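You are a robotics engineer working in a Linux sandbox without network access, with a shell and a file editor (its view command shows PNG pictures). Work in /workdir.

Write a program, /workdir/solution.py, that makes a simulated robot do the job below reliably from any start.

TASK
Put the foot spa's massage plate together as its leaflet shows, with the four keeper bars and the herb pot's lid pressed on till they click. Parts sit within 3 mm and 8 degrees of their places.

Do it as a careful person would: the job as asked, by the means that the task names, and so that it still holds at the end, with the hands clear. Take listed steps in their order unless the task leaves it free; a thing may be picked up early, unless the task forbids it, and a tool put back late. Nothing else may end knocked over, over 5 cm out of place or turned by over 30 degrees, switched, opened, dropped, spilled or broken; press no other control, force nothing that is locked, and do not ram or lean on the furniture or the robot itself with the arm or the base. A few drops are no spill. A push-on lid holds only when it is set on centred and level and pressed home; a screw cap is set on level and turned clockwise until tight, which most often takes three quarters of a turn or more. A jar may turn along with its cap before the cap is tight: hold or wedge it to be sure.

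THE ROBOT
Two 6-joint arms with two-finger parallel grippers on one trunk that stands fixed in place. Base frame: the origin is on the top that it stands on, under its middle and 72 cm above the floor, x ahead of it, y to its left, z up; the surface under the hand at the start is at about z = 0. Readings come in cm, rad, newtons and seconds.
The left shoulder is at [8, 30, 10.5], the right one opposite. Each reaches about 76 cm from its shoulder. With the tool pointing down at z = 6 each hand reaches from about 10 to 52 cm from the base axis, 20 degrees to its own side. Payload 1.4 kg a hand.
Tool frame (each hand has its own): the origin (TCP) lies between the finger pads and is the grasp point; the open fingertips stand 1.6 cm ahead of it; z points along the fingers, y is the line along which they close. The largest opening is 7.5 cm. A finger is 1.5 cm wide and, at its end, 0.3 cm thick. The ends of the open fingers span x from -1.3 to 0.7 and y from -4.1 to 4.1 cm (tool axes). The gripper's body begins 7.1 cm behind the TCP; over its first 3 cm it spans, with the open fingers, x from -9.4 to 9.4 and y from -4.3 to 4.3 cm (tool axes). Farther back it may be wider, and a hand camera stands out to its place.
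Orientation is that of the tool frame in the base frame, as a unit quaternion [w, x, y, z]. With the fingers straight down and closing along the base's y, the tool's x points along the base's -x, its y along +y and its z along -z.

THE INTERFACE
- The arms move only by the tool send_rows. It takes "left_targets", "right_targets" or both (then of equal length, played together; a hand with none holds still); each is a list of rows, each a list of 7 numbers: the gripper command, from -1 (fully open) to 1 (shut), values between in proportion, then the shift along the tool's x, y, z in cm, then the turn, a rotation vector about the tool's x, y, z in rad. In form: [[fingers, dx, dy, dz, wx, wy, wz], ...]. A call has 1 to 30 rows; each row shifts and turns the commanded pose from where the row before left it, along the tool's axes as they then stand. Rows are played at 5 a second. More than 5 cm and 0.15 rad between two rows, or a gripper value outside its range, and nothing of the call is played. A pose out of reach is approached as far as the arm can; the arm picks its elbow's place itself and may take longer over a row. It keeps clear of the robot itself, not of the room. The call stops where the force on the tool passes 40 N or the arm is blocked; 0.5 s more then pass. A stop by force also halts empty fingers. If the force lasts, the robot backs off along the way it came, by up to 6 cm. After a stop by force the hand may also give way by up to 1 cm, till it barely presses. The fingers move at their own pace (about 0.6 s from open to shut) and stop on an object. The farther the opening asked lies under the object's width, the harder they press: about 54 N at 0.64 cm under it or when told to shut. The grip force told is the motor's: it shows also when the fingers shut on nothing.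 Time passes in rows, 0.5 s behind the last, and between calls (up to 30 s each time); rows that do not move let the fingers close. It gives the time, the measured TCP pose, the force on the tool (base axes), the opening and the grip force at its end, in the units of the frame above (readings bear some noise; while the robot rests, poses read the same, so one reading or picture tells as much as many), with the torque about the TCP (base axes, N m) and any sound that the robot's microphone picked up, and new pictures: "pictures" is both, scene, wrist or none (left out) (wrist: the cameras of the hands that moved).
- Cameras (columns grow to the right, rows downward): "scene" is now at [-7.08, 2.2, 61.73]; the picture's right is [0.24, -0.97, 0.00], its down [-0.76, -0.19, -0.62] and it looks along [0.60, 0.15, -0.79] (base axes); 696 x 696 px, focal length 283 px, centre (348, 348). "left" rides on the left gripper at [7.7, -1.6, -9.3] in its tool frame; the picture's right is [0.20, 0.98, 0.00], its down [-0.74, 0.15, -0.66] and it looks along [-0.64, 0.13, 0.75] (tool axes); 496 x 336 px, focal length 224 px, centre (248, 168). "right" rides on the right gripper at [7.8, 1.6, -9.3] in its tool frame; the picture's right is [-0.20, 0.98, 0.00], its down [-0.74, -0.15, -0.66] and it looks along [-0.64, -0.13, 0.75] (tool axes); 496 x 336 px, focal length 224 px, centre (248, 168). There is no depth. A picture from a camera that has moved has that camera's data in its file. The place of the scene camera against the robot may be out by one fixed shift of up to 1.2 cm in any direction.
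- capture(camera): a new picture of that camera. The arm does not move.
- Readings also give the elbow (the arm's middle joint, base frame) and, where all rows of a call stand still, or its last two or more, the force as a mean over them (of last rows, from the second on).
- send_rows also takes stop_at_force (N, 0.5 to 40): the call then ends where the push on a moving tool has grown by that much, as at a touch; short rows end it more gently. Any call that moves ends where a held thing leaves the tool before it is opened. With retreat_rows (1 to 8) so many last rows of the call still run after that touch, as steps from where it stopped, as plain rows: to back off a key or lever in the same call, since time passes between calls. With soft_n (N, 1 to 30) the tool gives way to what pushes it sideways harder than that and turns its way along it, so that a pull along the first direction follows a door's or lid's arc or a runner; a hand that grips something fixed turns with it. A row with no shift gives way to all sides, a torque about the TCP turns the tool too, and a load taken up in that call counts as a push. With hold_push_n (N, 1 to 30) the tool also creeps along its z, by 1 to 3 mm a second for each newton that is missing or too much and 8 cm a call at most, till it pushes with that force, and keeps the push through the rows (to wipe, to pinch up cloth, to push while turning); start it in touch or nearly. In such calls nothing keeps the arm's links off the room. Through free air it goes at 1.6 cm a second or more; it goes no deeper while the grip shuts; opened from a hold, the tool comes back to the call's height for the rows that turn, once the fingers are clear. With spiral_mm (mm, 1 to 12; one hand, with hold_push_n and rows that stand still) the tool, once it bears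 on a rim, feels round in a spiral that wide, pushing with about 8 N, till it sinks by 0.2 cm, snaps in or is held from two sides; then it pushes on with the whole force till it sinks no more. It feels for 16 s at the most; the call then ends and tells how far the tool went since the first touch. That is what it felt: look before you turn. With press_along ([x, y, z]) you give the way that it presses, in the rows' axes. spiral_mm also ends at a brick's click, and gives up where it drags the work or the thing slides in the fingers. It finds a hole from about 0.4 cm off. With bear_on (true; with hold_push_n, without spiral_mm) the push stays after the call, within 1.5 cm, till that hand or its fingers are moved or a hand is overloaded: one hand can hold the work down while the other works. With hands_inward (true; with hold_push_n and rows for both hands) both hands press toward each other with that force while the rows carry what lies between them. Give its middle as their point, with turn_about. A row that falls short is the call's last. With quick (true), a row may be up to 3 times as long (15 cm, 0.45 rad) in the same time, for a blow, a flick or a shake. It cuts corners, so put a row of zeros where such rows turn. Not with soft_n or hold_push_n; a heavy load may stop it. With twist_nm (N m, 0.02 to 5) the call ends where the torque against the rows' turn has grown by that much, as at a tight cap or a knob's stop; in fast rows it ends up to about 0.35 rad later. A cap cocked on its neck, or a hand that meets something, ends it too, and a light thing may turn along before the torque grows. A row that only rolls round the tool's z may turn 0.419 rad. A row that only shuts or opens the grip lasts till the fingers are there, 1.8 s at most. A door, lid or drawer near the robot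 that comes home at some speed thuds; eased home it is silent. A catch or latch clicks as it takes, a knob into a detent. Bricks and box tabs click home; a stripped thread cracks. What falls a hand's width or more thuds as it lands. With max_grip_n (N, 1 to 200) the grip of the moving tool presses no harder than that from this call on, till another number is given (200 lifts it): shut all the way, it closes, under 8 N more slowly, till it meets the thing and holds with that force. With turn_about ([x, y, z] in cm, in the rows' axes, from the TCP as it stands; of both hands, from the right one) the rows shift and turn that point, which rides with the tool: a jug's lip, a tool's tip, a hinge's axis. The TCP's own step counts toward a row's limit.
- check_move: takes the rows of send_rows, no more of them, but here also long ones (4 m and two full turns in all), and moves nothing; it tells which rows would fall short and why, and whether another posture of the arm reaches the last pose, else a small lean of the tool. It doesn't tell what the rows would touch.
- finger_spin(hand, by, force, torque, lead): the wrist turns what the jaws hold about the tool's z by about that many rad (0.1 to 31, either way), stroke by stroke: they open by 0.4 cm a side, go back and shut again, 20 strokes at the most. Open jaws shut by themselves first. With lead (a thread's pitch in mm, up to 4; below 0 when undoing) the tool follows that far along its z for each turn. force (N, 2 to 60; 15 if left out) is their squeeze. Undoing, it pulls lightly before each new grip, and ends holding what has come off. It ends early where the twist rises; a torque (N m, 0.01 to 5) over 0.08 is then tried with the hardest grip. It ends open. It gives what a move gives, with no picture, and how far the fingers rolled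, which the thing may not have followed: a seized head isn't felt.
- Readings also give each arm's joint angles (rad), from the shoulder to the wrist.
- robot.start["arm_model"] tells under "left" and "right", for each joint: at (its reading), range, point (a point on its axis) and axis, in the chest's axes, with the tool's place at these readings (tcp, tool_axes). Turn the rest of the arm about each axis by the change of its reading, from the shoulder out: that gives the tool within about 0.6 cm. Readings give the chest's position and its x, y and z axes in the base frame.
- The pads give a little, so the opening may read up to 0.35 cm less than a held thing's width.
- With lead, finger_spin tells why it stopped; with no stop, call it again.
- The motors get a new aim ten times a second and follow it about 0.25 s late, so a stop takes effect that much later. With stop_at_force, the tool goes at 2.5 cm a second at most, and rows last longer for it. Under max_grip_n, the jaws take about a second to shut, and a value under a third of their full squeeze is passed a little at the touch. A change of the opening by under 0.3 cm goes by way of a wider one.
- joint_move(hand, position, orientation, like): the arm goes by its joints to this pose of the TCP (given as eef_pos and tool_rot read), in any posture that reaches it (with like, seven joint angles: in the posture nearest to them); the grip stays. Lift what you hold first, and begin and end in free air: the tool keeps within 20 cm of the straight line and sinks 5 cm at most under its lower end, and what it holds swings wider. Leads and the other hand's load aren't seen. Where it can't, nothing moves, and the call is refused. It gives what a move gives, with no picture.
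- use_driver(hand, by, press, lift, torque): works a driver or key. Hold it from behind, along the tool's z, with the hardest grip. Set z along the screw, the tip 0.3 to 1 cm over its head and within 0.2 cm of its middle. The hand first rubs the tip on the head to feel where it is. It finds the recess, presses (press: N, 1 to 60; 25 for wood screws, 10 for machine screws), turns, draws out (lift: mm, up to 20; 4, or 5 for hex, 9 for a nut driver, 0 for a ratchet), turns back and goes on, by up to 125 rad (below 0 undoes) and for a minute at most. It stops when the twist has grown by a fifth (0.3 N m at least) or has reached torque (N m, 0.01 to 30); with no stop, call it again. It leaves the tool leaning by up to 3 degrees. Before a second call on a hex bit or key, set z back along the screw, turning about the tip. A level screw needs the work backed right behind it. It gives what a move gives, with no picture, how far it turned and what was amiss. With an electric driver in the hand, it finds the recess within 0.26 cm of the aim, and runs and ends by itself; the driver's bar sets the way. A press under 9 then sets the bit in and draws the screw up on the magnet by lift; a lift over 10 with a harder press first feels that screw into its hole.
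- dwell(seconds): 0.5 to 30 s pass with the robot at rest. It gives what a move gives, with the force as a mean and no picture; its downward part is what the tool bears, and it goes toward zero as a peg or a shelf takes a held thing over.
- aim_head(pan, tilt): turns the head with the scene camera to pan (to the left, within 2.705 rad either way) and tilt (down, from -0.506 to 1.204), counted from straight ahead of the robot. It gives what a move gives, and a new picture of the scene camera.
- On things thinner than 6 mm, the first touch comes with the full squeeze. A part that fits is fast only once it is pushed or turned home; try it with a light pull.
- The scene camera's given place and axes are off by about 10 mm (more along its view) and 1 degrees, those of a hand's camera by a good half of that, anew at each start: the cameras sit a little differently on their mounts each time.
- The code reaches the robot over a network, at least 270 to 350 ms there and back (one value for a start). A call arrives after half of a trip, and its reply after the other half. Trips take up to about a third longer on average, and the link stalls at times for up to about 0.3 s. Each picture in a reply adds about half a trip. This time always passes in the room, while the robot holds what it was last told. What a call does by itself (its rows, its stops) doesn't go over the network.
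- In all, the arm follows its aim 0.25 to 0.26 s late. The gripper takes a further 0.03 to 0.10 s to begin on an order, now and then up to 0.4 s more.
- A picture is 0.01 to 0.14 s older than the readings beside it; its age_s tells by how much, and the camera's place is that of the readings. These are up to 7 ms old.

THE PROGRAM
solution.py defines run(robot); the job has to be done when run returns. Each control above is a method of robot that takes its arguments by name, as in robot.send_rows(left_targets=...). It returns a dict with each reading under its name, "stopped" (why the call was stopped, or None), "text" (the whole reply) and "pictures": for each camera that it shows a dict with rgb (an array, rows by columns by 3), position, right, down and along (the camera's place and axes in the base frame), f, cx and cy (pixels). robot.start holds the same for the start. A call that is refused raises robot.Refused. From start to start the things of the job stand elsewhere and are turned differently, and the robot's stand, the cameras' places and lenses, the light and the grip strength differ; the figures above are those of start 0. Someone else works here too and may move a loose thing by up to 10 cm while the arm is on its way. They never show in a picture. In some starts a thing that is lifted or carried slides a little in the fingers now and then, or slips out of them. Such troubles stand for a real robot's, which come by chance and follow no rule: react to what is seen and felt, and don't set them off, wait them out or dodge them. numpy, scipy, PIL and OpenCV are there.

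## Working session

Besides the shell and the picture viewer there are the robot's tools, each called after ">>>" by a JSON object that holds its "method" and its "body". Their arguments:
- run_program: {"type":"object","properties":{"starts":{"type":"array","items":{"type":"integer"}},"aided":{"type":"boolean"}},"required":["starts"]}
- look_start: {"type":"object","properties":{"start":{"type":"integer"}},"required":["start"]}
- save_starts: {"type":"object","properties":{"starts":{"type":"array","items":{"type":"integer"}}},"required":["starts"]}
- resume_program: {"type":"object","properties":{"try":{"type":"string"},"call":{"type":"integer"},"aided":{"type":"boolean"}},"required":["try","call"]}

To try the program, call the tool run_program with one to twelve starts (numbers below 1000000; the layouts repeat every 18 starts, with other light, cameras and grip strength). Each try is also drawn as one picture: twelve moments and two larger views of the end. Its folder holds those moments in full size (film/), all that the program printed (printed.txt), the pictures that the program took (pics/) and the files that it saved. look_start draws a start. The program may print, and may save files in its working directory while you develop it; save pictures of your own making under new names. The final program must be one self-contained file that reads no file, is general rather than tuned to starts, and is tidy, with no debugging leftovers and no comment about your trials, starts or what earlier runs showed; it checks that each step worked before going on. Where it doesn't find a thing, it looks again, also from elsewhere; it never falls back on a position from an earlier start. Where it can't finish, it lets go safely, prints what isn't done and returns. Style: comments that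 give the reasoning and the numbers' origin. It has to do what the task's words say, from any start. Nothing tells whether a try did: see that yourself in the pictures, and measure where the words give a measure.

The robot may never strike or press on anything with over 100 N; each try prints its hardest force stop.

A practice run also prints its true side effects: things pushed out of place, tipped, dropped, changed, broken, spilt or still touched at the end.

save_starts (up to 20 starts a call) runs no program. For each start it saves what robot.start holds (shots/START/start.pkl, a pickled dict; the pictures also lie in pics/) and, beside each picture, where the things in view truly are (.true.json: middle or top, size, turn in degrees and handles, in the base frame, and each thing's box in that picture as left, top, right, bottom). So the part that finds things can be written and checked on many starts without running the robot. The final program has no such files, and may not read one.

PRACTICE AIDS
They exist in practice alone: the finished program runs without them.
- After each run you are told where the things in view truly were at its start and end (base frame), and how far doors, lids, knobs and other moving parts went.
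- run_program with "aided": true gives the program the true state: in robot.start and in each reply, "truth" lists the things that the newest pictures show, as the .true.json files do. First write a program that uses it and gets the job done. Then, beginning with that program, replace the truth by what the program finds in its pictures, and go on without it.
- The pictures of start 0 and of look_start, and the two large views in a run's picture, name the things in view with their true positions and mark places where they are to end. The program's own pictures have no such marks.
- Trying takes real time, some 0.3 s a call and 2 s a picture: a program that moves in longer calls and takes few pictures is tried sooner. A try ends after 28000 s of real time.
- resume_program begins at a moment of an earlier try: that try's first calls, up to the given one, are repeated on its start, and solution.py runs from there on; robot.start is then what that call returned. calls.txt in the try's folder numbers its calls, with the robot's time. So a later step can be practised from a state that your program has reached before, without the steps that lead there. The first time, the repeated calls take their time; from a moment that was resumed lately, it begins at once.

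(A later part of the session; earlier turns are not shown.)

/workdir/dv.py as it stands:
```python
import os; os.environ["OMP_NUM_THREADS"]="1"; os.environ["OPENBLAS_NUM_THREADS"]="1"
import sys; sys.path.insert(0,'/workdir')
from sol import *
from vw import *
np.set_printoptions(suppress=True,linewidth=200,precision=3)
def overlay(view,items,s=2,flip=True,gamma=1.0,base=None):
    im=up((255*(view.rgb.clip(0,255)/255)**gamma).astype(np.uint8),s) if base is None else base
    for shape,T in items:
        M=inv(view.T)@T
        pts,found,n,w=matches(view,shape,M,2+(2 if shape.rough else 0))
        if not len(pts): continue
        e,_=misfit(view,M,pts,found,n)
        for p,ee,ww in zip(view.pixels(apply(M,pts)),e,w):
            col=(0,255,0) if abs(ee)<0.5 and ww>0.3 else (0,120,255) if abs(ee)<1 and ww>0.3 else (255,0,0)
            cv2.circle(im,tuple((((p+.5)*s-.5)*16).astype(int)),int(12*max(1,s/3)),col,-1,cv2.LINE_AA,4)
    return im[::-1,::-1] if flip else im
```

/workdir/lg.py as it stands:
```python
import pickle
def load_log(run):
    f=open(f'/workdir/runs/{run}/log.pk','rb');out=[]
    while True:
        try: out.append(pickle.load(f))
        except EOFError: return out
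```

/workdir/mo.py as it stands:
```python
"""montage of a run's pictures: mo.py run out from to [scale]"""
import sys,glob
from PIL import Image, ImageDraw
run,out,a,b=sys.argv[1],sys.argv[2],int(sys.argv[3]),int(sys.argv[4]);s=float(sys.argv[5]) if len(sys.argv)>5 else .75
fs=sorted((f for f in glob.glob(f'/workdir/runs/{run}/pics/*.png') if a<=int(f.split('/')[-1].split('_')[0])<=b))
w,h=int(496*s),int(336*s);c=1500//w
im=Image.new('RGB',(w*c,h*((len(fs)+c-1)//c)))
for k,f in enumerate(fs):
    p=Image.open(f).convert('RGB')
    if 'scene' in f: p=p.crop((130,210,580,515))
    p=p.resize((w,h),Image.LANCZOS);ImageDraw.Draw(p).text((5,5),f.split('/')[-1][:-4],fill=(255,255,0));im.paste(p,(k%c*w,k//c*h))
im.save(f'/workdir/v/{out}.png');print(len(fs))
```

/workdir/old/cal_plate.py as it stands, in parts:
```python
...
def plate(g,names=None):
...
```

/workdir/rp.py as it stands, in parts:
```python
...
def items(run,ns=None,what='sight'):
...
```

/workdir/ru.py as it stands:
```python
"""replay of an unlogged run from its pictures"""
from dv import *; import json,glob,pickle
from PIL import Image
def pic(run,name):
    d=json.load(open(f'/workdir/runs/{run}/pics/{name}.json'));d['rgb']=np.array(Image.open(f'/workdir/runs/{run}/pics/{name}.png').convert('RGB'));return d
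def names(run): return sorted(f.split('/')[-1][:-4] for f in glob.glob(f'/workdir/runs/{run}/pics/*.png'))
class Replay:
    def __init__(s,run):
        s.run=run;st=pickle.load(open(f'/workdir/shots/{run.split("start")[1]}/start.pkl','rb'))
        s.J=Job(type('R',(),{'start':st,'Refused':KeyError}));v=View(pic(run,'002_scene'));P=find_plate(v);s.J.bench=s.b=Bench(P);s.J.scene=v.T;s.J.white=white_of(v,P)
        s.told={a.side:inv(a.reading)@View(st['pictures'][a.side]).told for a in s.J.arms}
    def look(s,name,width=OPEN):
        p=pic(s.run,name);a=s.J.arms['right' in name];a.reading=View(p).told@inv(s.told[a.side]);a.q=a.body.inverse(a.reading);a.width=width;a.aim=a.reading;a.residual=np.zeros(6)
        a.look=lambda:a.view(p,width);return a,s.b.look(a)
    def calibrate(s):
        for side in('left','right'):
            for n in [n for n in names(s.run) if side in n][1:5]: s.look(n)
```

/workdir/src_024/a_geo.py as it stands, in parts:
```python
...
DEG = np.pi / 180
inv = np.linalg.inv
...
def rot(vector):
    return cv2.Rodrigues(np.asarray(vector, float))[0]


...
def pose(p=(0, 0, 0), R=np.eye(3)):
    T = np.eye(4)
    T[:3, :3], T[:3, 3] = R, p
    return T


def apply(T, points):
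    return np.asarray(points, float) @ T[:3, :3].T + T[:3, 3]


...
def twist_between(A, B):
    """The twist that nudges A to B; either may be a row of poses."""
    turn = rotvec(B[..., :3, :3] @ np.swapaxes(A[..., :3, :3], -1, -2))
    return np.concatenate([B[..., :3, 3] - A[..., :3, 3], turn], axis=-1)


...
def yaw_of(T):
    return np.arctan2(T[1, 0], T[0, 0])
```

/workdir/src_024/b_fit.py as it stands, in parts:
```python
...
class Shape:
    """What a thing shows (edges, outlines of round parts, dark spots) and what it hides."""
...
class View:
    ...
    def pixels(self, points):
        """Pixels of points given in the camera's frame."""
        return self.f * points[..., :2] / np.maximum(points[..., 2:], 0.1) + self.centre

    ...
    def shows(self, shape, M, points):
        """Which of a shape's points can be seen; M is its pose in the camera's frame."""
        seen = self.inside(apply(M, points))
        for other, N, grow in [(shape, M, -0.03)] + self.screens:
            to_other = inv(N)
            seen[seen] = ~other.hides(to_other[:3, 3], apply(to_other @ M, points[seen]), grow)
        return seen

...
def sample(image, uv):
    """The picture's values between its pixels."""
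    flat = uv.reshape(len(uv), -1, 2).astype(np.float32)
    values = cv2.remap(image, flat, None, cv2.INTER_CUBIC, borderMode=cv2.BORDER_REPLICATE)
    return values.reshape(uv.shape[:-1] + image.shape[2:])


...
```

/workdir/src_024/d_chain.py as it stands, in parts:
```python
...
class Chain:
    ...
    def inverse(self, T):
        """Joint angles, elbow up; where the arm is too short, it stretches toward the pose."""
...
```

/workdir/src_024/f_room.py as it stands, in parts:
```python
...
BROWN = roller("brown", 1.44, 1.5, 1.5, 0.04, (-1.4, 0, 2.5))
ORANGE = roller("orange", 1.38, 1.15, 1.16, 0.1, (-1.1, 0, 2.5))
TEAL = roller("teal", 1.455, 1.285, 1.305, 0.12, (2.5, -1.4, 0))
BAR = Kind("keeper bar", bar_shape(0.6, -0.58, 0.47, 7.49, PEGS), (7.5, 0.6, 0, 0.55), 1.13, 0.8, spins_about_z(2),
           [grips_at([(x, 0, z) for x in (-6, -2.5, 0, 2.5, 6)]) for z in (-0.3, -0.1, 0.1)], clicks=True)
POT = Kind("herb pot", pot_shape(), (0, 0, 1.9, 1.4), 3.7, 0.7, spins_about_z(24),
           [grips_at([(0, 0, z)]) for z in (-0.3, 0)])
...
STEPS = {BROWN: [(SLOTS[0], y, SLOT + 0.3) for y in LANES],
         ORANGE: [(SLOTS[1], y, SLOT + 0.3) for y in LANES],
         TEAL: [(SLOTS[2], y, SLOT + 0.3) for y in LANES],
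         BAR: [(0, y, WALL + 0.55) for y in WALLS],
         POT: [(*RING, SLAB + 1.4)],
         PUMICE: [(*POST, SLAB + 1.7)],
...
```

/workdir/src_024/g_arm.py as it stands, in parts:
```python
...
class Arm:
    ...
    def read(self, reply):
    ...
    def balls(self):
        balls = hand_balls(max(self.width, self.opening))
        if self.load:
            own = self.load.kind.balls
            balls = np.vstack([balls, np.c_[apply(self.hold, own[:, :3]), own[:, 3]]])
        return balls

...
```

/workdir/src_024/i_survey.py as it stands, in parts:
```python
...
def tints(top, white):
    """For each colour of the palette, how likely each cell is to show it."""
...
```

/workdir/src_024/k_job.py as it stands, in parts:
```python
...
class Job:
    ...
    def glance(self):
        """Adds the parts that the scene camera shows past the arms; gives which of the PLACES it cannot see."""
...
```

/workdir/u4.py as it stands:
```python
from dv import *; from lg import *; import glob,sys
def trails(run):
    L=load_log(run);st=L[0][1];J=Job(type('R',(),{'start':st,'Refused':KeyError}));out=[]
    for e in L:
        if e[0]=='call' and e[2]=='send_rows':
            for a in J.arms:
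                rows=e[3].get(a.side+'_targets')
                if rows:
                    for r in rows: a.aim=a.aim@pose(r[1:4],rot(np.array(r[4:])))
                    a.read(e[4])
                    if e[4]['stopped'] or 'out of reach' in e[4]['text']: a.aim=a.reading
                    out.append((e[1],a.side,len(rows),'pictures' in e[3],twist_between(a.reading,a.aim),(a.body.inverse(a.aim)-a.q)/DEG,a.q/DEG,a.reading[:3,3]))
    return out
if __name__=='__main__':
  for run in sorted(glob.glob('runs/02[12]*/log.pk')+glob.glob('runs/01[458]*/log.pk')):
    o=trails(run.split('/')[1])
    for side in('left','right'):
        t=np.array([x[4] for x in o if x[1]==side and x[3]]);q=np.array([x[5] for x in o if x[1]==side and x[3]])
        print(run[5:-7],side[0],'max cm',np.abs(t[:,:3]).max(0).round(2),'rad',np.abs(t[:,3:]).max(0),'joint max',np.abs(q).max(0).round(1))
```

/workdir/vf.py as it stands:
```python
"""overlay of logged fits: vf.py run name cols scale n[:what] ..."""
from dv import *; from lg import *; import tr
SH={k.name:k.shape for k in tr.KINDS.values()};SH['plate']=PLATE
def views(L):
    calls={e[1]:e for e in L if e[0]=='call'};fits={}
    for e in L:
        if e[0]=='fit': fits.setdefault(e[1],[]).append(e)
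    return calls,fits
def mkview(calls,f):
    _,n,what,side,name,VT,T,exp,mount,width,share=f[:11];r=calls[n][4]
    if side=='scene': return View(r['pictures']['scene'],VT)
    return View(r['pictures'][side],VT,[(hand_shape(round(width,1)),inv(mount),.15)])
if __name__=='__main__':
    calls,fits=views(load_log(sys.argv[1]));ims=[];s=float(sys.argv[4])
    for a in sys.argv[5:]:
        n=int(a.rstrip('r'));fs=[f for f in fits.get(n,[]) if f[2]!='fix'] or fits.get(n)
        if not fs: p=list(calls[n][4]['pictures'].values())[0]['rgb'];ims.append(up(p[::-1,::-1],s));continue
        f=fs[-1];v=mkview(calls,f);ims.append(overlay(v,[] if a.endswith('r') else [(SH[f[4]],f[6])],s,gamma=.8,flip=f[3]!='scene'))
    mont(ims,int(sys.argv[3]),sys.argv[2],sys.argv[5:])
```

```bash
cd /workdir; ls runs | tail -4; cut -c1-130 runs/028_start222/notes.txt | sed -n '2,52p'; python3 - <<'E'
from u4 import *
for x in trails('028_start222'):
    if x[1]=='left' and 50<x[0]<72: print(x[0],x[2],'pic'*x[3],x[4][:3].round(2),(x[4][3:]/DEG).round(1),x[5].round(1),x[7].round(1))
E
```

```text
026_start220
026_start221
026_start222
028_start222
4 t6 CALIBRATE
   6 fix r 0.90/743 (-10.0 -8.3 -0.8 | -1.2 -0.4 2.6)
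   8 fix r 0.89/431 (1.6 0.0 -0.1 | -0.5 0.1 -0.1)
   10 fix r 0.91/483 (0.2 -1.7 0.1 | 0.2 -0.2 -0.1)
   13 fix r 0.91/418 (1.2 1.3 0.5 | 0.6 -0.2 0.2)
   13 sight brown roller 0.85/52 (-0.9 2.5 2.3 | 0.1 -0.0 -0.0)[38.5 -32.3 2.6]
14 t40 TAKE brown roller right [38.5 -32.3 2.6] tilt 6 pitch 6 side 0 roll -83 gap 1.2 
   settled in 1 (-0.4 0.7 0.5 | 0.4 0.2 0.1)
   sunk in 0 (0.5 -0.1 1.1 | -0.2 -0.2 0.2)
   width 2.85
   20 fix r 0.89/506 (0.4 -0.1 -0.2 | 0.1 -0.1 -0.1)
   20 hand 0.95/64 (-2.2 -0.0 3.1 | 0.0 -6.2 -0.5)
   22 fix r 0.93/466 (0.3 0.5 -0.2 | 0.3 -0.1 -0.1)
   22 hand 0.86/65 (0.1 -0.0 -0.6 | -0.0 2.4 0.4)
   settled in 2 (-0.5 0.6 0.1 | 0.1 0.3 0.2)
   25 fix r 0.91/437 (-0.1 -0.2 -0.9 | -0.2 0.0 -0.0)
   25 hand 0.86/65 (0.4 0.2 -1.0 | -0.0 2.5 0.5)
   settled in 1 (0.2 -0.2 1.8 | -0.3 -0.4 -0.2)
   27 fix r 0.89/457 (-0.2 0.9 0.2 | -0.1 -0.0 0.1)
   27 hand 0.91/65 (0.4 0.1 -0.8 | -0.0 1.5 0.2)
   settled in 1 (-0.2 -0.3 -1.8 | 0.3 0.3 -0.2)
  28 lower [39.5 -17.7 3.2] tilt 7 pitch 6 side 3 roll -61 (-0.2 -0.3 25.2 | 0.3 0.3 -0.2)
   lowered in 2 (-0.5 1.9 -0.7 | 0.3 -0.0 0.3) [0.5, -0.2, 2.7] True
   34 fix r 0.89/767 (0.3 -1.7 -0.2 | -0.0 0.1 -0.2)
   34 check 0.98/49 (0.0 1.2 -1.1 | 1.7 -0.0 0.5) True
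36 t89 CALIBRATE
   39 fix l 0.81/736 (-5.9 -7.3 -3.9 | 4.1 -2.6 -2.1)
   41 fix l 0.82/544 (1.1 -0.9 -1.4 | 0.3 -0.1 0.1)
   43 fix l 0.86/432 (1.1 0.8 1.2 | 0.4 0.3 0.2)
   46 fix l 0.81/173 (2.1 -1.4 1.4 | -0.2 -0.2 0.2)
   46 sight brown roller 0.98/53 (-2.4 -1.9 1.5 | -0.2 0.0 -1.3)[50.9 12.6 2.5]
47 t118 TAKE brown roller left [50.9 12.6 2.5] tilt 9 pitch 9 side 8 roll 66 gap 1.2 
   settled in 2 (-0.9 1.0 -2.1 | 0.1 0.2 -0.1)
   sunk in 1 (0.9 -0.6 -0.6 | -0.1 -0.2 -0.2)
   width 2.89
   55 fix l 0.84/490 (-1.1 -1.7 -1.4 | -0.0 -0.0 -0.3)
   55 hand 0.97/67 (-0.4 -0.2 -1.1 | -0.2 0.4 -1.3)
   settled in 3 (-0.1 0.4 -1.7 | 0.1 0.2 -0.0)
   59 fix l 0.85/415 (0.3 0.3 1.0 | -0.1 -0.3 0.2)
   59 hand 0.96/67 (0.3 0.0 -0.4 | 0.0 0.5 -0.0)
   settled in 2 (0.3 0.4 0.3 | 0.1 0.1 -0.2)
  61 lower [39.6 -1.7 3.2] tilt 10 pitch 11 side 6 roll 44 (0.3 0.4 27.3 | 0.1 0.1 -0.2)
   lowered in 2 (-0.4 0.0 0.6 | -0.3 -0.1 0.0) [2.3, -3.0, 5.8] True
   67 fix l 0.84/683 (0.7 0.7 -0.7 | 0.1 0.1 0.0)
   67 check 1.00/49 (-0.4 -0.6 -1.0 | -0.4 0.0 -0.3) True
   70 fix l 0.88/256 (1.5 0.4 1.3 | -0.2 -0.1 0.1)
   70 sight orange roller 0.94/83 (-2.1 -0.5 2.9 | -0.2 0.0 -1.5)[38.9 12.8 2.7]
71 t167 TAKE orange roller left [38.9 12.8 2.7] tilt 7 pitch 4 side 10 roll 60 gap 1.2 
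   settled in 2 (-0.3 0.7 -0.3 | 0.0 0.1 0.0)
   sunk in 0 (0.9 -1.2 1.0 | -0.2 -0.2 -0.4)
   width 2.87
51 3  [ 0.12 -0.13 -0.31] [-0.1 -0.3 -0.3] [-0.1  0.2  0.5 -0.9  0.   0.2] [51.3 13.9  2.8]
52 4  [ 0.17 -0.17 -0.14] [-0.1 -0.3 -0.3] [-0.1  0.3 -0.1 -0.4  0.   0.2] [51.2 14.   2.7]
53 8  [-0.19 -0.   -0.17] [ 0.3  0.5 -0.2] [-0.1  0.2  0.   0.4 -0.1  0.1] [51.6 13.8  7.5]
54 11  [ 0.16 -0.1   0.17] [-0.3 -0.7  0.9] [-0.  -0.3  0.2 -0.7 -0.4 -0.9] [39.7 -0.5  7.8]
55 1 pic [ 0.14 -0.11  0.19] [-0.3 -0.6  0.6] [-0.1 -0.2 -0.  -0.4 -0.4 -0.6] [39.7 -0.5  7.7]
56 7  [ 0.16 -0.31  0.22] [-0.5 -0.3 -0.5] [-0.1  0.2 -0.8  0.1  0.2  0.3] [39.8 -0.1  6. ]
57 7  [ 0.19 -0.23 -0.17] [-0.4 -0.3 -0.4] [-0.   0.2  0.  -0.7  0.2  0.4] [40.  -0.5  6.6]
58 6  [ 0.2  -0.28 -0.  ] [-0.6 -0.5 -0.4] [-0.   0.1 -0.1 -0.7  0.2  0.3] [40.  -0.4  6.1]
59 1 pic [ 0.16 -0.3   0.02] [-0.6 -0.5 -0.4] [-0.1  0.  -0.  -0.7  0.1  0.3] [40.  -0.4  6.1]
60 6  [ 0.14 -0.22  0.17] [-0.6 -0.3 -0.6] [ 0.  -0.1 -0.2 -0.3  0.4  0.6] [40.  -0.6  6. ]
61 7  [ 0.12 -0.26  0.14] [-0.7 -0.4 -0.3] [-0.  -0.2  0.1 -0.7  0.3  0.3] [40.  -0.4  6.2]
62 7  [ 0.21 -0.22  0.21] [-0.6 -0.6  0. ] [-0.  -0.2 -0.1 -0.6 -0.  -0. ] [39.8 -0.5  4.7]
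63 8  [ 0.15 -0.26 -0.18] [-0.4 -0.4 -0.4] [-0.1  0.2  0.1 -0.8  0.1  0.3] [39.9 -0.5  3.5]
64 3  [ 0.11 -0.25  0.09] [-0.7 -0.4 -0.2] [-0.  -0.3  0.3 -0.8  0.3  0.1] [39.9 -0.5  3.6]
65 4  [ 0.15 -0.21  0.13] [-0.6 -0.3 -0.2] [ 0.  -0.1 -0.  -0.5  0.3  0.2] [39.9 -0.6  3.5]
66 9  [-0.08 -0.11  0.31] [-0.   0.1 -0.1] [-0.1  0.2 -1.   0.9  0.1 -0. ] [39.7 -0.3  7.8]
67 1 pic [-0.08 -0.08  0.21] [-0.1  0.2 -0.1] [-0.1  0.1 -0.6  0.6  0.2  0. ] [39.7 -0.3  7.9]
69 9  [ 0.31 -0.22  0.26] [-0.4 -0.5 -0.3] [-0.   0.2 -0.9  0.1  0.2  0.2] [39.1 14.5  7.2]
70 1 pic [ 0.3  -0.21  0.26] [-0.6 -0.5 -0.3] [ 0.   0.1 -0.7  0.   0.3  0.3] [39.1 14.4  7.2]
```

```bash
cd /workdir; ls runs/028_start222/pics | grep png | sed 's/.png//;s/_right/r/;s/_left/l/;s/_scene/S/' | tr '\n' ' '; echo; grep " fix " runs/028_start222/notes.txt | awk '{printf $1" "}'; echo; grep check_move runs/028_start222/calls.txt | awk '{printf $1" "}'; echo; python3 - <<'E'
from lg import *
L=load_log('028_start222')
for e in L:
    if e[0]=='call' and 44<e[1]<62: print(e[1],e[2],[l for l in e[4]['text'].split('\n') if 'pic' in l][:1])
E
sed -n '/^CABINET/,/^def clearance/p;/^LEAFLET/,+3p' solution.py
```

```text
000l 000r 000S 002S 003S 007r 010r 013r 017r 026r 028r 032r 035r 044r 051l 054l 057l 060l 072l 077l 087l 090l 100l 104l 113l 119r 129r 132r 
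6 8 10 13 20 22 25 27 34 39 41 43 46 55 59 67 70 78 81 89 94 102 105 
4 11 14 36 44 47 68 71 92 95 
45 send_rows []
46 send_rows []
47 check_move []
48 send_rows []
49 send_rows []
50 send_rows []
51 send_rows []
52 send_rows []
53 send_rows []
54 send_rows []
55 send_rows []
56 send_rows []
57 send_rows []
58 send_rows []
59 send_rows []
60 send_rows []
61 send_rows []
LEAFLET = (moved(pose((11.7, 0, -MAT), rot(EY * 30 * DEG)), [box_block((0, 1), (-21, 21), (0, 30))])
           + [box_block((11.7, TABLE_END), (-21, 21), (-9, -0.5))])
# A cabinet of small drawers hangs above it, at the height of a wrist; its handles stand out by 2 cm.
CABINET = [box_block((19.5, TABLE_END), (-22, 20), (25.5, 48))]
CABINET = [box_block((19.5, TABLE_END), (-22, 20), (25.5, 48))]
# What a hand passes over on its way: a loose part may lie anywhere, and laundry beside the board.
CLUTTER = ([box_block((-99, 99), (-99, 99), (-9, 4.2))]
           + [box_block((-26, 30), (31 * k, 70 * k), (-9, 9.6)) for k in (-1, 1)])
# The feet of the camera's column and of the arms, and what stands on them, in the base frame.
FEET = [drum_block((0, 0), 6, 3)] + [box_block((2, 10), (y - 10, y + 10), (0, 0.9)) for y in (-30, 30)]
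ROBOT = FEET + [drum_block((0, 0), 4.5, 60)] + [drum_block((6, y), 5.5, 13) for y in (-30, 30)]
# The robot's own guard against meeting itself is coarser than that.  These blocks, balls on the
# hand and a tube round the upper arm match what check_move refuses to within about 1 cm.
GUARDED = ([drum_block((-2, 0), 1, 60), drum_block((0, 0), 3.6, 5.2)]
           + [drum_block((6, y), 3.5, 14) for y in (-30, 30)]
           + [box_block((4.2, 7.8), (y - 9, y + 9), (0, 5)) for y in (-30, 30)])
GUARD = np.array([(x, y * k, z, r) for k in (-1, 1) for x, y, z, r in
                  ((0, 2.5, 0.3, 2.7), (-3, 1.2, -7, 7.5), (8.3, 1.6, -12.8, 2.9), (-7.3, 4.6, -17.6, 3.2))])
UPPER_ARM = 2.9
WRIST = np.array([(-7, 0, 0, 4.3), (0, 0, -7.4, 4.3)])       # balls round the wrist's two motors


def clearance(poses, balls, blocks):
```

```bash
cd /workdir; grep -l "stopped" runs/*/notes.txt | tr '\n' ' '; echo; cat > u5.py <<'E'
from u4 import *
import glob
for f in sorted(glob.glob('runs/0[12]*/log.pk')):
    run=f.split('/')[1]
    if run<'012': continue
    L=load_log(run);st=[e for e in L if e[0]=='call' and e[2]=='send_rows' and (e[4]['stopped'] or 'out of reach' in e[4]['text'])]
    if not st: continue
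    print('==',run)
    for e in st: print(e[1],[k for k in e[3] if 'targets' in k],e[4]['stopped'],'|',[l for l in e[4]['text'].split('\n') if not l.startswith(('left_','right_','chest','head','t:'))])
    o=trails(run);cuts=[0]+[e[1] for e in st]+[9999]
    for side in('left','right'):
        for a,b in zip(cuts,cuts[1:]):
            t=np.array([x[4] for x in o if x[1]==side and a<x[0]<b])
            if len(t): print('  ',side,a,b,len(t),t.mean(0)[:3].round(2),(t.mean(0)[3:]/DEG).round(2))
E
python3 u5.py
```

```text
runs/010_start1/notes.txt runs/010_start12/notes.txt runs/010_start5/notes.txt runs/010_start9/notes.txt runs/012_start1/notes.txt runs/012_start15/notes.txt runs/013_start0/notes.txt runs/014_start9/notes.txt runs/015_start1012/notes.txt runs/017_start38/notes.txt runs/018_start47/notes.txt runs/018_start48/notes.txt runs/021_start49/notes.txt runs/022_start60/notes.txt runs/022_start70/notes.txt 
== 017_start38
228 ['right_targets'] stopped in row 10 (right hand): the held thing left the tool; the commanded pose is now the measured one | ["right joints allow a turn about the tool's z of: [2.094, -2.094]", 'stopped in row 10 (right hand): the held thing left the tool; the commanded pose is now the measured one']
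   left 0 228 54 [ 0.04 -0.08 -0.13] [-0.22 -0.15  0.07]
   right 0 228 152 [ 0.13  0.02 -0.01] [-0.1  -0.41  0.14]
   right 228 9999 55 [ 0.36  0.07 -0.07] [-0.09 -0.03 -0.94]
== 022_start60
101 ['left_targets'] stopped in row 8 (left hand): the held thing left the tool; the commanded pose is now the measured one | ["left joints allow a turn about the tool's z of: [0.873, -3.316]", 'stopped in row 8 (left hand): the held thing left the tool; the commanded pose is now the measured one']
   left 0 101 40 [ 0.13 -0.09  0.02] [-0.24 -0.2   0.2 ]
   left 101 9999 79 [0.15 0.02 0.03] [-0.06 -0.34  0.1 ]
   right 0 101 47 [0.01 0.02 0.02] [ 0.18 -0.32 -0.07]
   right 101 9999 147 [0.55 0.04 0.31] [ 0.71 -0.39 -0.67]
```

```bash
cd /workdir; cat > u6.py <<'E'
from u4 import *
from scipy.optimize import least_squares
L=load_log('022_start60')
e=next(e for e in L if e[0]=='call' and e[2]=='check_move');print(e[4])
for e in L:
    if e[0]=='call' and e[1] in(100,101,102): print(e[1],e[4]['text'],'\n') if e[1]==101 else print(e[1],{k:e[4][k] for k in e[4] if 'eef' in k or 'rot' in k})
def trails2(run,both):
    L=load_log(run);st=L[0][1];J=Job(type('R',(),{'start':st,'Refused':KeyError}));out=[]
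    for e in L:
        if e[0]=='call' and e[2]=='send_rows':
            for a in J.arms:
                rows=e[3].get(a.side+'_targets');a.read(e[4])
                for r in rows or []: a.aim=a.aim@pose(r[1:4],rot(np.array(r[4:])))
                if (rows or both) and (e[4]['stopped'] or 'out of reach' in e[4]['text']): a.aim=a.reading
                if rows: out.append((e[1],a.side,twist_between(a.reading,a.aim)))
    return out
for run,c in(('022_start60',101),('017_start38',228)):
  for both in(0,1):
    o=trails2(run,both)
    for side in('left','right'):
        for a,b in((0,c),(c,9999)):
            t=np.array([x[2] for x in o if x[1]==side and a<x[0]<b])
            if len(t): print(run,both,side,a,b,len(t),t.mean(0)[:3].round(2),(t.mean(0)[3:]/DEG).round(2))
for f in sorted(glob.glob('runs/02[12]*/log.pk')):
    o=trails2(f.split('/')[1],1)
    print(f,*[np.r_[t[:3],t[3:]/DEG].round(2) for side in('left','right') for t in [np.mean([x[2] for x in o if x[1]==side],axis=0)]])
E
python3 u6.py; grep -h "out of reach" runs/*/notes.txt | cut -c1-250 | head -5
```

```text
{'stopped': None, 'text': 'every row is in reach', 'every row is in reach': '', 'truth': [{'name': 'ribbed brown roller', 'centre': [51.4, 13.5, 2.6], 'size': [7.8, 3.0, 3.0], 'yaw': -90.0, 'tilt': 11, 'foot_top_z': [0.8, 4.4]}, {'name': 'ribbed brown roller', 'centre': [39.4, -31.5, 2.6], 'size': [7.8, 3.0, 3.0], 'yaw': -90.0, 'tilt': 11, 'foot_top_z': [0.8, 4.4]}, {'name': 'knobbed orange roller', 'centre': [51.4, -31.5, 2.6], 'size': [7.8, 3.0, 3.0], 'yaw': -90.0, 'tilt': 11, 'foot_top_z': [0.8, 4.4]}, {'name': 'knobbed orange roller', 'centre': [39.4, 13.5, 2.6], 'size': [7.8, 3.0, 3.0], 'yaw': -90.0, 'tilt': 11, 'foot_top_z': [0.8, 4.4]}, {'name': 'fluted teal roller', 'centre': [45.4, 13.5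, 2.6], 'size': [7.8, 3.0, 3.0], 'yaw': -90.0, 'tilt': 11, 'foot_top_z': [0.8, 4.4]}, {'name': 'fluted teal roller', 'centre': [45.4, -31.5, 2.6], 'size': [7.8, 3.0, 3.0], 'yaw': -90.0, 'tilt': 11, 'foot_top_z': [0.8, 4.4]}, {'name': 'pumice disc', 'centre': [19.8, -11.5, 2.2], 'size': [4.2, 4.0, 3.4], 'yaw': 31.0, 'tilt': 16, 'foot_top_z': [-0.2, 4.6]}, {'name': 'herb pot', 'centre': [30.2, -2.4, 2.3], 'size': [3.8, 3.8, 2.8], 'yaw': -38.0, 'tilt': 0, 'foot_top_z': [0.9, 3.7]}, {'name': 'keeper bar', 'centre': [32.8, -32.2, 1.5], 'size': [1.2, 15.0, 1.1], 'yaw': -17.0, 'tilt': 0, 'foot_top_z': [0.9, 2.0]}, {'name': 'keeper bar', 'centre': [53.3, 26.4, 0.6], 'size': [1.2, 15.0, 1.1], 'yaw': -109.0, 'tilt': 0, 'foot_top_z': [0.0, 1.1]}, {'name': 'keeper bar', 'centre': [20.7, -28.8, 1.2], 'size': [1.2, 15.0, 1.1], 'yaw': 167.0, 'tilt': 19, 'foot_top_z': [0.0, 2.4]}, {'name': 'keeper bar', 'centre': [29.5, 14.8, 1.5], 'size': [1.2, 15.0, 1.1], 'yaw': -152.0, 'tilt': 0, 'foot_top_z': [0.9, 2.0]}, {'name': 'herb pot lid', 'centre': [14.6, 0.4, 0.8], 'size': [4.0, 4.0, 1.6], 'yaw': 106.0, 'tilt': 0, 'foot_top_z': [0.0, 1.6]}, {'name': 'green t-shirt', 'centre': [33.9, -51.0, 2.6], 'corners': [[23.4, -59.6, 0.2], [38.7, -60.9, 0.5], [43.9, -45.0, 4.4], [24.0, -43.7, 1.2]], 'top_z': 7.5}, {'name': 'yellow t-shirt', 'centre': [34.6, 35.4, 3.0], 'corners': [[22.8, 38.3, 1.1], [32.7, 23.2, 1.7], [43.3, 38.3, 3.4], [33.0, 45.8, 0.2]], 'top_z': 10.5}, {'name': "folded child's t-shirt", 'centre': [59.0, -54.0, 3.1], 'size': [18.9, 22.9, 2.1], 'yaw': -89.0, 'tilt': 0, 'foot_top_z': [2.1, 4.2]}], 'pictures': {}}
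100 {'left_eef_pos': [38.98, 13.79, 2.91], 'left_tool_rot': [0.061, 0.692, 0.715, -0.078], 'right_eef_pos': [16.16, -54.69, 14.1], 'right_tool_rot': [0.036, 0.577, 0.815, -0.034]}
101 t: 317.8
left_eef_pos: [39.21, 13.76, 7.34]
left_tool_rot: [0.064, 0.692, 0.715, -0.077]
left_force: [0.0, 0.2, 1.0]
left_moment: [-0.02, 0.04, 0.01]
left_gripper_width: 0.07
left_gripper_force: 0.1
left_joint angles: [0.473, 0.396, 0.0, 1.534, 1.134, 1.386, -1.058]
left_elbow: [16.73, 24.29, 34.77]
right_eef_pos: [16.15, -54.7, 14.09]
right_tool_rot: [0.035, 0.576, 0.816, -0.035]
right_force: [0.6, 0.2, -0.5]
right_moment: [0.0, -0.01, -0.02]
right_gripper_width: 7.45
right_gripper_force: 0.0
right_joint angles: [-1.176, 0.061, 0.0, 1.688, 1.297, 1.59, 0.052]
right_elbow: [7.39, -33.56, 36.9]
left joints allow a turn about the tool's z of: [0.873, -3.316]
chest position: [-0.01, 0.01, 10.52]
chest axes: [[1.0, 0.0, 0.0], [0.0, 1.0, 0.0], [0.0, 0.0, 1.0]]
head pan, tilt: [-0.002, 1.002]
stopped in row 8 (left hand): the held thing left the tool; the commanded pose is now the measured one 

102 {'left_eef_pos': [39.22, 13.77, 7.33], 'left_tool_rot': [0.064, 0.692, 0.715, -0.077], 'right_eef_pos': [16.15, -54.7, 14.09], 'right_tool_rot': [0.035, 0.576, 0.816, -0.035]}
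022_start60 0 left 0 101 40 [ 0.13 -0.09  0.02] [-0.24 -0.2   0.2 ]
022_start60 0 left 101 9999 79 [0.15 0.02 0.03] [-0.06 -0.34  0.1 ]
022_start60 0 right 0 101 47 [0.01 0.02 0.02] [ 0.18 -0.32 -0.07]
022_start60 0 right 101 9999 147 [0.55 0.04 0.31] [ 0.71 -0.39 -0.67]
022_start60 1 left 0 101 40 [ 0.13 -0.09  0.02] [-0.24 -0.2   0.2 ]
022_start60 1 left 101 9999 79 [0.15 0.02 0.03] [-0.06 -0.34  0.1 ]
022_start60 1 right 0 101 47 [0.01 0.02 0.02] [ 0.18 -0.32 -0.07]
022_start60 1 right 101 9999 147 [ 0.03  0.08 -0.21] [ 0.14 -0.12  0.06]
017_start38 0 left 0 228 54 [ 0.04 -0.08 -0.13] [-0.22 -0.15  0.07]
017_start38 0 right 0 228 152 [ 0.13  0.02 -0.01] [-0.1  -0.41  0.14]
017_start38 0 right 228 9999 55 [ 0.36  0.07 -0.07] [-0.09 -0.03 -0.94]
017_start38 1 left 0 228 54 [ 0.04 -0.08 -0.13] [-0.22 -0.15  0.07]
017_start38 1 right 0 228 152 [ 0.13  0.02 -0.01] [-0.1  -0.41  0.14]
017_start38 1 right 228 9999 55 [ 0.36  0.07 -0.07] [-0.09 -0.03 -0.94]
runs/021_start50/log.pk [ 0.07  0.11 -0.23 -0.18 -0.16 -0.09] [ 0.12  0.08  0.   -0.02 -0.27  0.09]
runs/021_start51/log.pk [-0.02 -0.11  0.06 -0.25 -0.46 -0.17] [ 0.06 -0.09 -0.09  0.05 -0.3  -0.13]
runs/021_start53/log.pk [ 0.01 -0.12 -0.08 -0.25 -0.48 -0.  ] [ 0.04 -0.1   0.28  0.17 -0.29  0.19]
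runs/021_start54/log.pk [ 0.22 -0.07 -0.09  0.25 -0.21 -0.06] [ 0.08  0.13  0.15  0.34 -0.42  0.05]
runs/022_start55/log.pk [ 0.13 -0.09 -0.03 -0.2  -0.29  0.04] [ 0.2   0.06 -0.1   0.05 -0.25 -0.14]
runs/022_start56/log.pk [ 0.1  -0.19  0.1  -0.42 -0.59 -0.15] [ 0.04  0.12 -0.08 -0.11 -0.36  0.15]
runs/022_start58/log.pk [ 0.07 -0.07  0.03 -0.33 -0.1   0.13] [-0.05 -0.12  0.02 -0.   -0.55  0.02]
runs/022_start59/log.pk [-0.05 -0.2  -0.05 -0.17 -0.15  0.05] [ 0.18 -0.03 -0.03 -0.16 -0.42  0.03]
runs/022_start60/log.pk [ 0.14 -0.02  0.03 -0.12 -0.29  0.13] [ 0.03  0.06 -0.15  0.15 -0.17  0.03]
  [291 t665.9] right hand out of reach, approached as far as the arm can: row 15 (row 15: the arm would meet the robot's body; short by 1.0 cm and 0.07 rad)
  [214 t507.1] left hand out of reach, approached as far as the arm can: row 1 (row 1: the arm would meet the robot's body; short by 0.3 cm and 0.0 rad)
  [385 t868.6] left hand out of reach, approached as far as the arm can: row 16 (row 16: joint 4 at its end (1 is at the shoulder); short by 1.4 cm and 0.14 rad)
  [387 t871.9] left hand out of reach, approached as far as the arm can: row 1 (row 1: joint 4 at its end (1 is at the shoulder); short by 0.5 cm and 0.0 rad)
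  [419 t953.2] right hand out of reach, approached as far as the arm can: row 4 (row 4: the arm would meet the robot's body; short by 0.4 cm and 0.0 rad)
```

```bash
cd /workdir; nproc; cat > u7.py <<'E'
from rp import *; import glob
from multiprocessing import Pool
def one(run):
    out=[]
    for what in('sight','check'):
      for n,v,a,b,f,kind in items(run,None,what):
        if not kind.lies or f[10]<.7 or a.white is None: continue
        p=apply(f[6],.6*kind.balls[:,:3]);p=p[v.shows(Shape(),inv(v.T),p)]
        if not len(p): continue
        t=tints(sample(v.rgb,v.pixels(apply(inv(v.T),p)))[:,None].clip(0),a.white)
        out.append((kind.name,run,n,[float(t[c].mean()) for c in('brown','orange','teal')]))
    return out
def safe(r):
    try: return one(r)
    except Exception as e: print(r,repr(e));return []
if __name__=='__main__':
    runs=[f.split('/')[1] for f in sorted(glob.glob('runs/*/log.pk')) if f.split('/')[1]>'012']
    with Pool(4) as P: o=sum(P.map(safe,runs),[])
    for i,k in enumerate(('brown','orange','teal')):
        x=sorted((e for e in o if e[0].startswith(k)),key=lambda e:e[3][i]/sum(e[3]))
        print(k,len(x),'median',np.median([e[3] for e in x],axis=0),'min own',min(e[3][i] for e in x))
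        for e in x[:5]: print('   ',e[1],e[2],np.round(e[3],2))
E
time python3 u7.py
```

```text
2
brown 98 median [0.866 0.015 0.   ] min own 0.7091253995895386
    013_start15 13 [0.8  0.07 0.  ]
    021_start50 14 [0.75 0.05 0.  ]
    015_start26 49 [0.75 0.04 0.  ]
    022_start55 32 [0.85 0.05 0.  ]
    014_start11 45 [0.89 0.05 0.  ]
orange 96 median [0.035 0.964 0.   ] min own 0.7461833357810974
    014_start11 90 [0.24 0.75 0.  ]
    014_start11 110 [0.23 0.77 0.  ]
    015_start35 87 [0.2 0.8 0. ]
    014_start14 85 [0.19 0.81 0.  ]
    022_start60 95 [0.17 0.8  0.  ]
teal 92 median [0.    0.    0.971] min own 0.7266501784324646
    014_start14 158 [0.   0.   0.73]
    018_start44 151 [0.   0.   0.81]
    022_start56 165 [0.   0.   0.74]
    022_start55 161 [0.  0.  0.9]
    021_start51 165 [0.  0.  0.8]
real	0m15.280s
user	0m27.829s
sys	0m1.720s
```

```bash
cd /workdir; sed -i 's/if not kind.lies or f\[10\]/if f[10]/; s/for c in(.brown.,.orange.,.teal.)\]/for c in("brown","orange","teal","green")]/' u7.py; cat > u8.py <<'E'
from u7 import *
runs=[f.split('/')[1] for f in sorted(glob.glob('runs/*/log.pk')) if f.split('/')[1]>'012']
with Pool(2) as P: o=sum(P.map(safe,runs),[])
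for k in STEPS:
    own={BROWN:0,ORANGE:1,TEAL:2,POT:3}.get(k);x=sorted(((sum(v for i,v in enumerate(e[3]) if i!=own),e) for e in o if e[0]==k.name),key=lambda p:-p[0])
    print(k.name,len(x),[(round(a,2),e[1],e[2]) for a,e in x[:4]])
E
python3 u8.py; cat > u9.py <<'E'
from ru import *
ims=[]
for run,ns in(('025_start212',('003','261','293','352')),('026_start217',('003',)),('026_start219',('003',))):
  R=Replay(run);b=R.b;J=R.J;print(run,'plate',b.plate[:3,3])
  for a in J.arms: a.q=a.body.inverse(a.park)
  for n in ns:
    b.loose=[];J.robot.capture=staticmethod(lambda camera:{'pictures':{'scene':pic(run,n+'_scene')}});J.glance()
    print(n,[(p.T[:2,3].round(1).tolist(),round(yaw_of(p.T)/DEG)) for p in b.loose if p.kind is BAR])
    for s in b.seats:
        if s.kind.lies: s.filled=True
E
python3 u9.py; for r in 026_start217 026_start218 026_start219; do ls runs/$r/pics | grep png | sed 's/.png//;s/_right/r/;s/_left/l/;s/_scene/S/' | tr '\n' ' '; echo; done
```

```text
brown roller 98 [(0.08, '013_start15', 13), (0.05, '021_start50', 14), (0.05, '014_start11', 45), (0.05, '022_start55', 32)]
orange roller 96 [(0.24, '014_start11', 90), (0.23, '014_start11', 110), (0.2, '015_start35', 87), (0.19, '014_start14', 85)]
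teal roller 92 [(0.01, '014_start14', 158), (0.01, '018_start44', 151), (0.0, '022_start55', 161), (0.0, '018_start46', 153)]
keeper bar 136 [(0.18, '013_start3', 224), (0.07, '021_start51', 238), (0.04, '022_start56', 260), (0.02, '021_start54', 166)]
herb pot 45 [(0.02, '022_start58', 294), (0.02, '013_start15', 312), (0.01, '022_start59', 274), (0.01, '013_start3', 261)]
pumice disc 54 [(0.1, '021_start54', 337), (0.01, '012_start5', 308), (0.0, '013_start3', 303), (0.0, '021_start50', 288)]
herb pot lid 26 [(0.01, '015_start31', 311), (0.01, '015_start26', 322), (0.0, '014_start11', 324), (0.0, '022_start56', 328)]
025_start212 plate [43.801 -0.44   0.9  ]
003 [([29.8, -20.1], 93), ([26.6, 21.1], 78), ([23.8, -20.1], 87), ([17.4, 20.1], 102)]
261 [([29.8, -20.1], 93), ([13.6, 22.9], 102)]
293 [([13.6, 22.9], 102)]
352 [([13.6, 22.9], 102)]
026_start217 plate [46.906 -8.09   0.9  ]
003 [([34.4, -19.0], 99), ([29.1, 9.0], 129), ([16.7, -24.7], 102), ([25.3, -8.0], 72)]
026_start219 plate [46.097 -4.096  0.9  ]
003 [([26.6, 15.8], 90), ([24.3, -0.5], 144), ([12.1, 5.3], 96), ([18.3, -21.8], 3)]
000l 000r 000S 002S 003S 007r 010r 013r 017r 026r 030r 038r 045l 048l 051l 054l 058l 068l 073l 086l 089l 102l 105l 113l 119r 131r 133r 142r 146r 155r 158r 167r 172l 181l 186l 194l 200r 205S 208r 217r 222r 230r 237r 241r 252r 260r 263r 272r 277r 287r 299l 307l 310l 320r 330r 334r 343r 347r 354r 358r 364r 367r 371r 381r 385r 
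000l 000r 000S 003S 004S 009r 012r 015r 019r 030r 034r 042r 049l 052l 055l 058l 069l 072l 085l 091r 101r 105r 117r 122l 131l 134l 142l 148r 157r 161r 167r 172l 182l 185l 195l 201r 210r 215r 226r 235r 238r 247r 252r 258r 262r 264r 266r 279r 287r 296r 299r 309r 319r 323r 336r 344r 346r 353r 356r 359r 368r 372r 378r 381r 390r 394r 
000l 000r 000S 002S 003S 008r 011r 014r 018r 029r 033r 044r 051l 054l 057l 060l 073l 077l 087l 090l 100l 104l 116l 122r 131r 135r 145r 149r 158r 161r 169r 175l 186l 189l 196l 199l 208l 212l 222l 226l 238l 240l 242l 246l 249l 251l 255l 262l 264l 266l 269l 276l 278l 281l 284l 288S 290l 292l 294l 296l 299l 303l 306l 313l 315l 317l 330r 342S 344r 346r 348r 350r 354r 359l 366r 369r 372r 375r 378r 381r 388r 396r 400r 411r 419r 422r 432l 437S 441l 449l 454l 466r 474r 479r 487r 490r 499r 502r 508r 512r 521r 525r 
```

```bash
cd /workdir; python3 mo.py 026_start219 m3 196 400 0.5; python3 mo.py 026_start218 m4 225 290 0.6
```

```text
49
11
```

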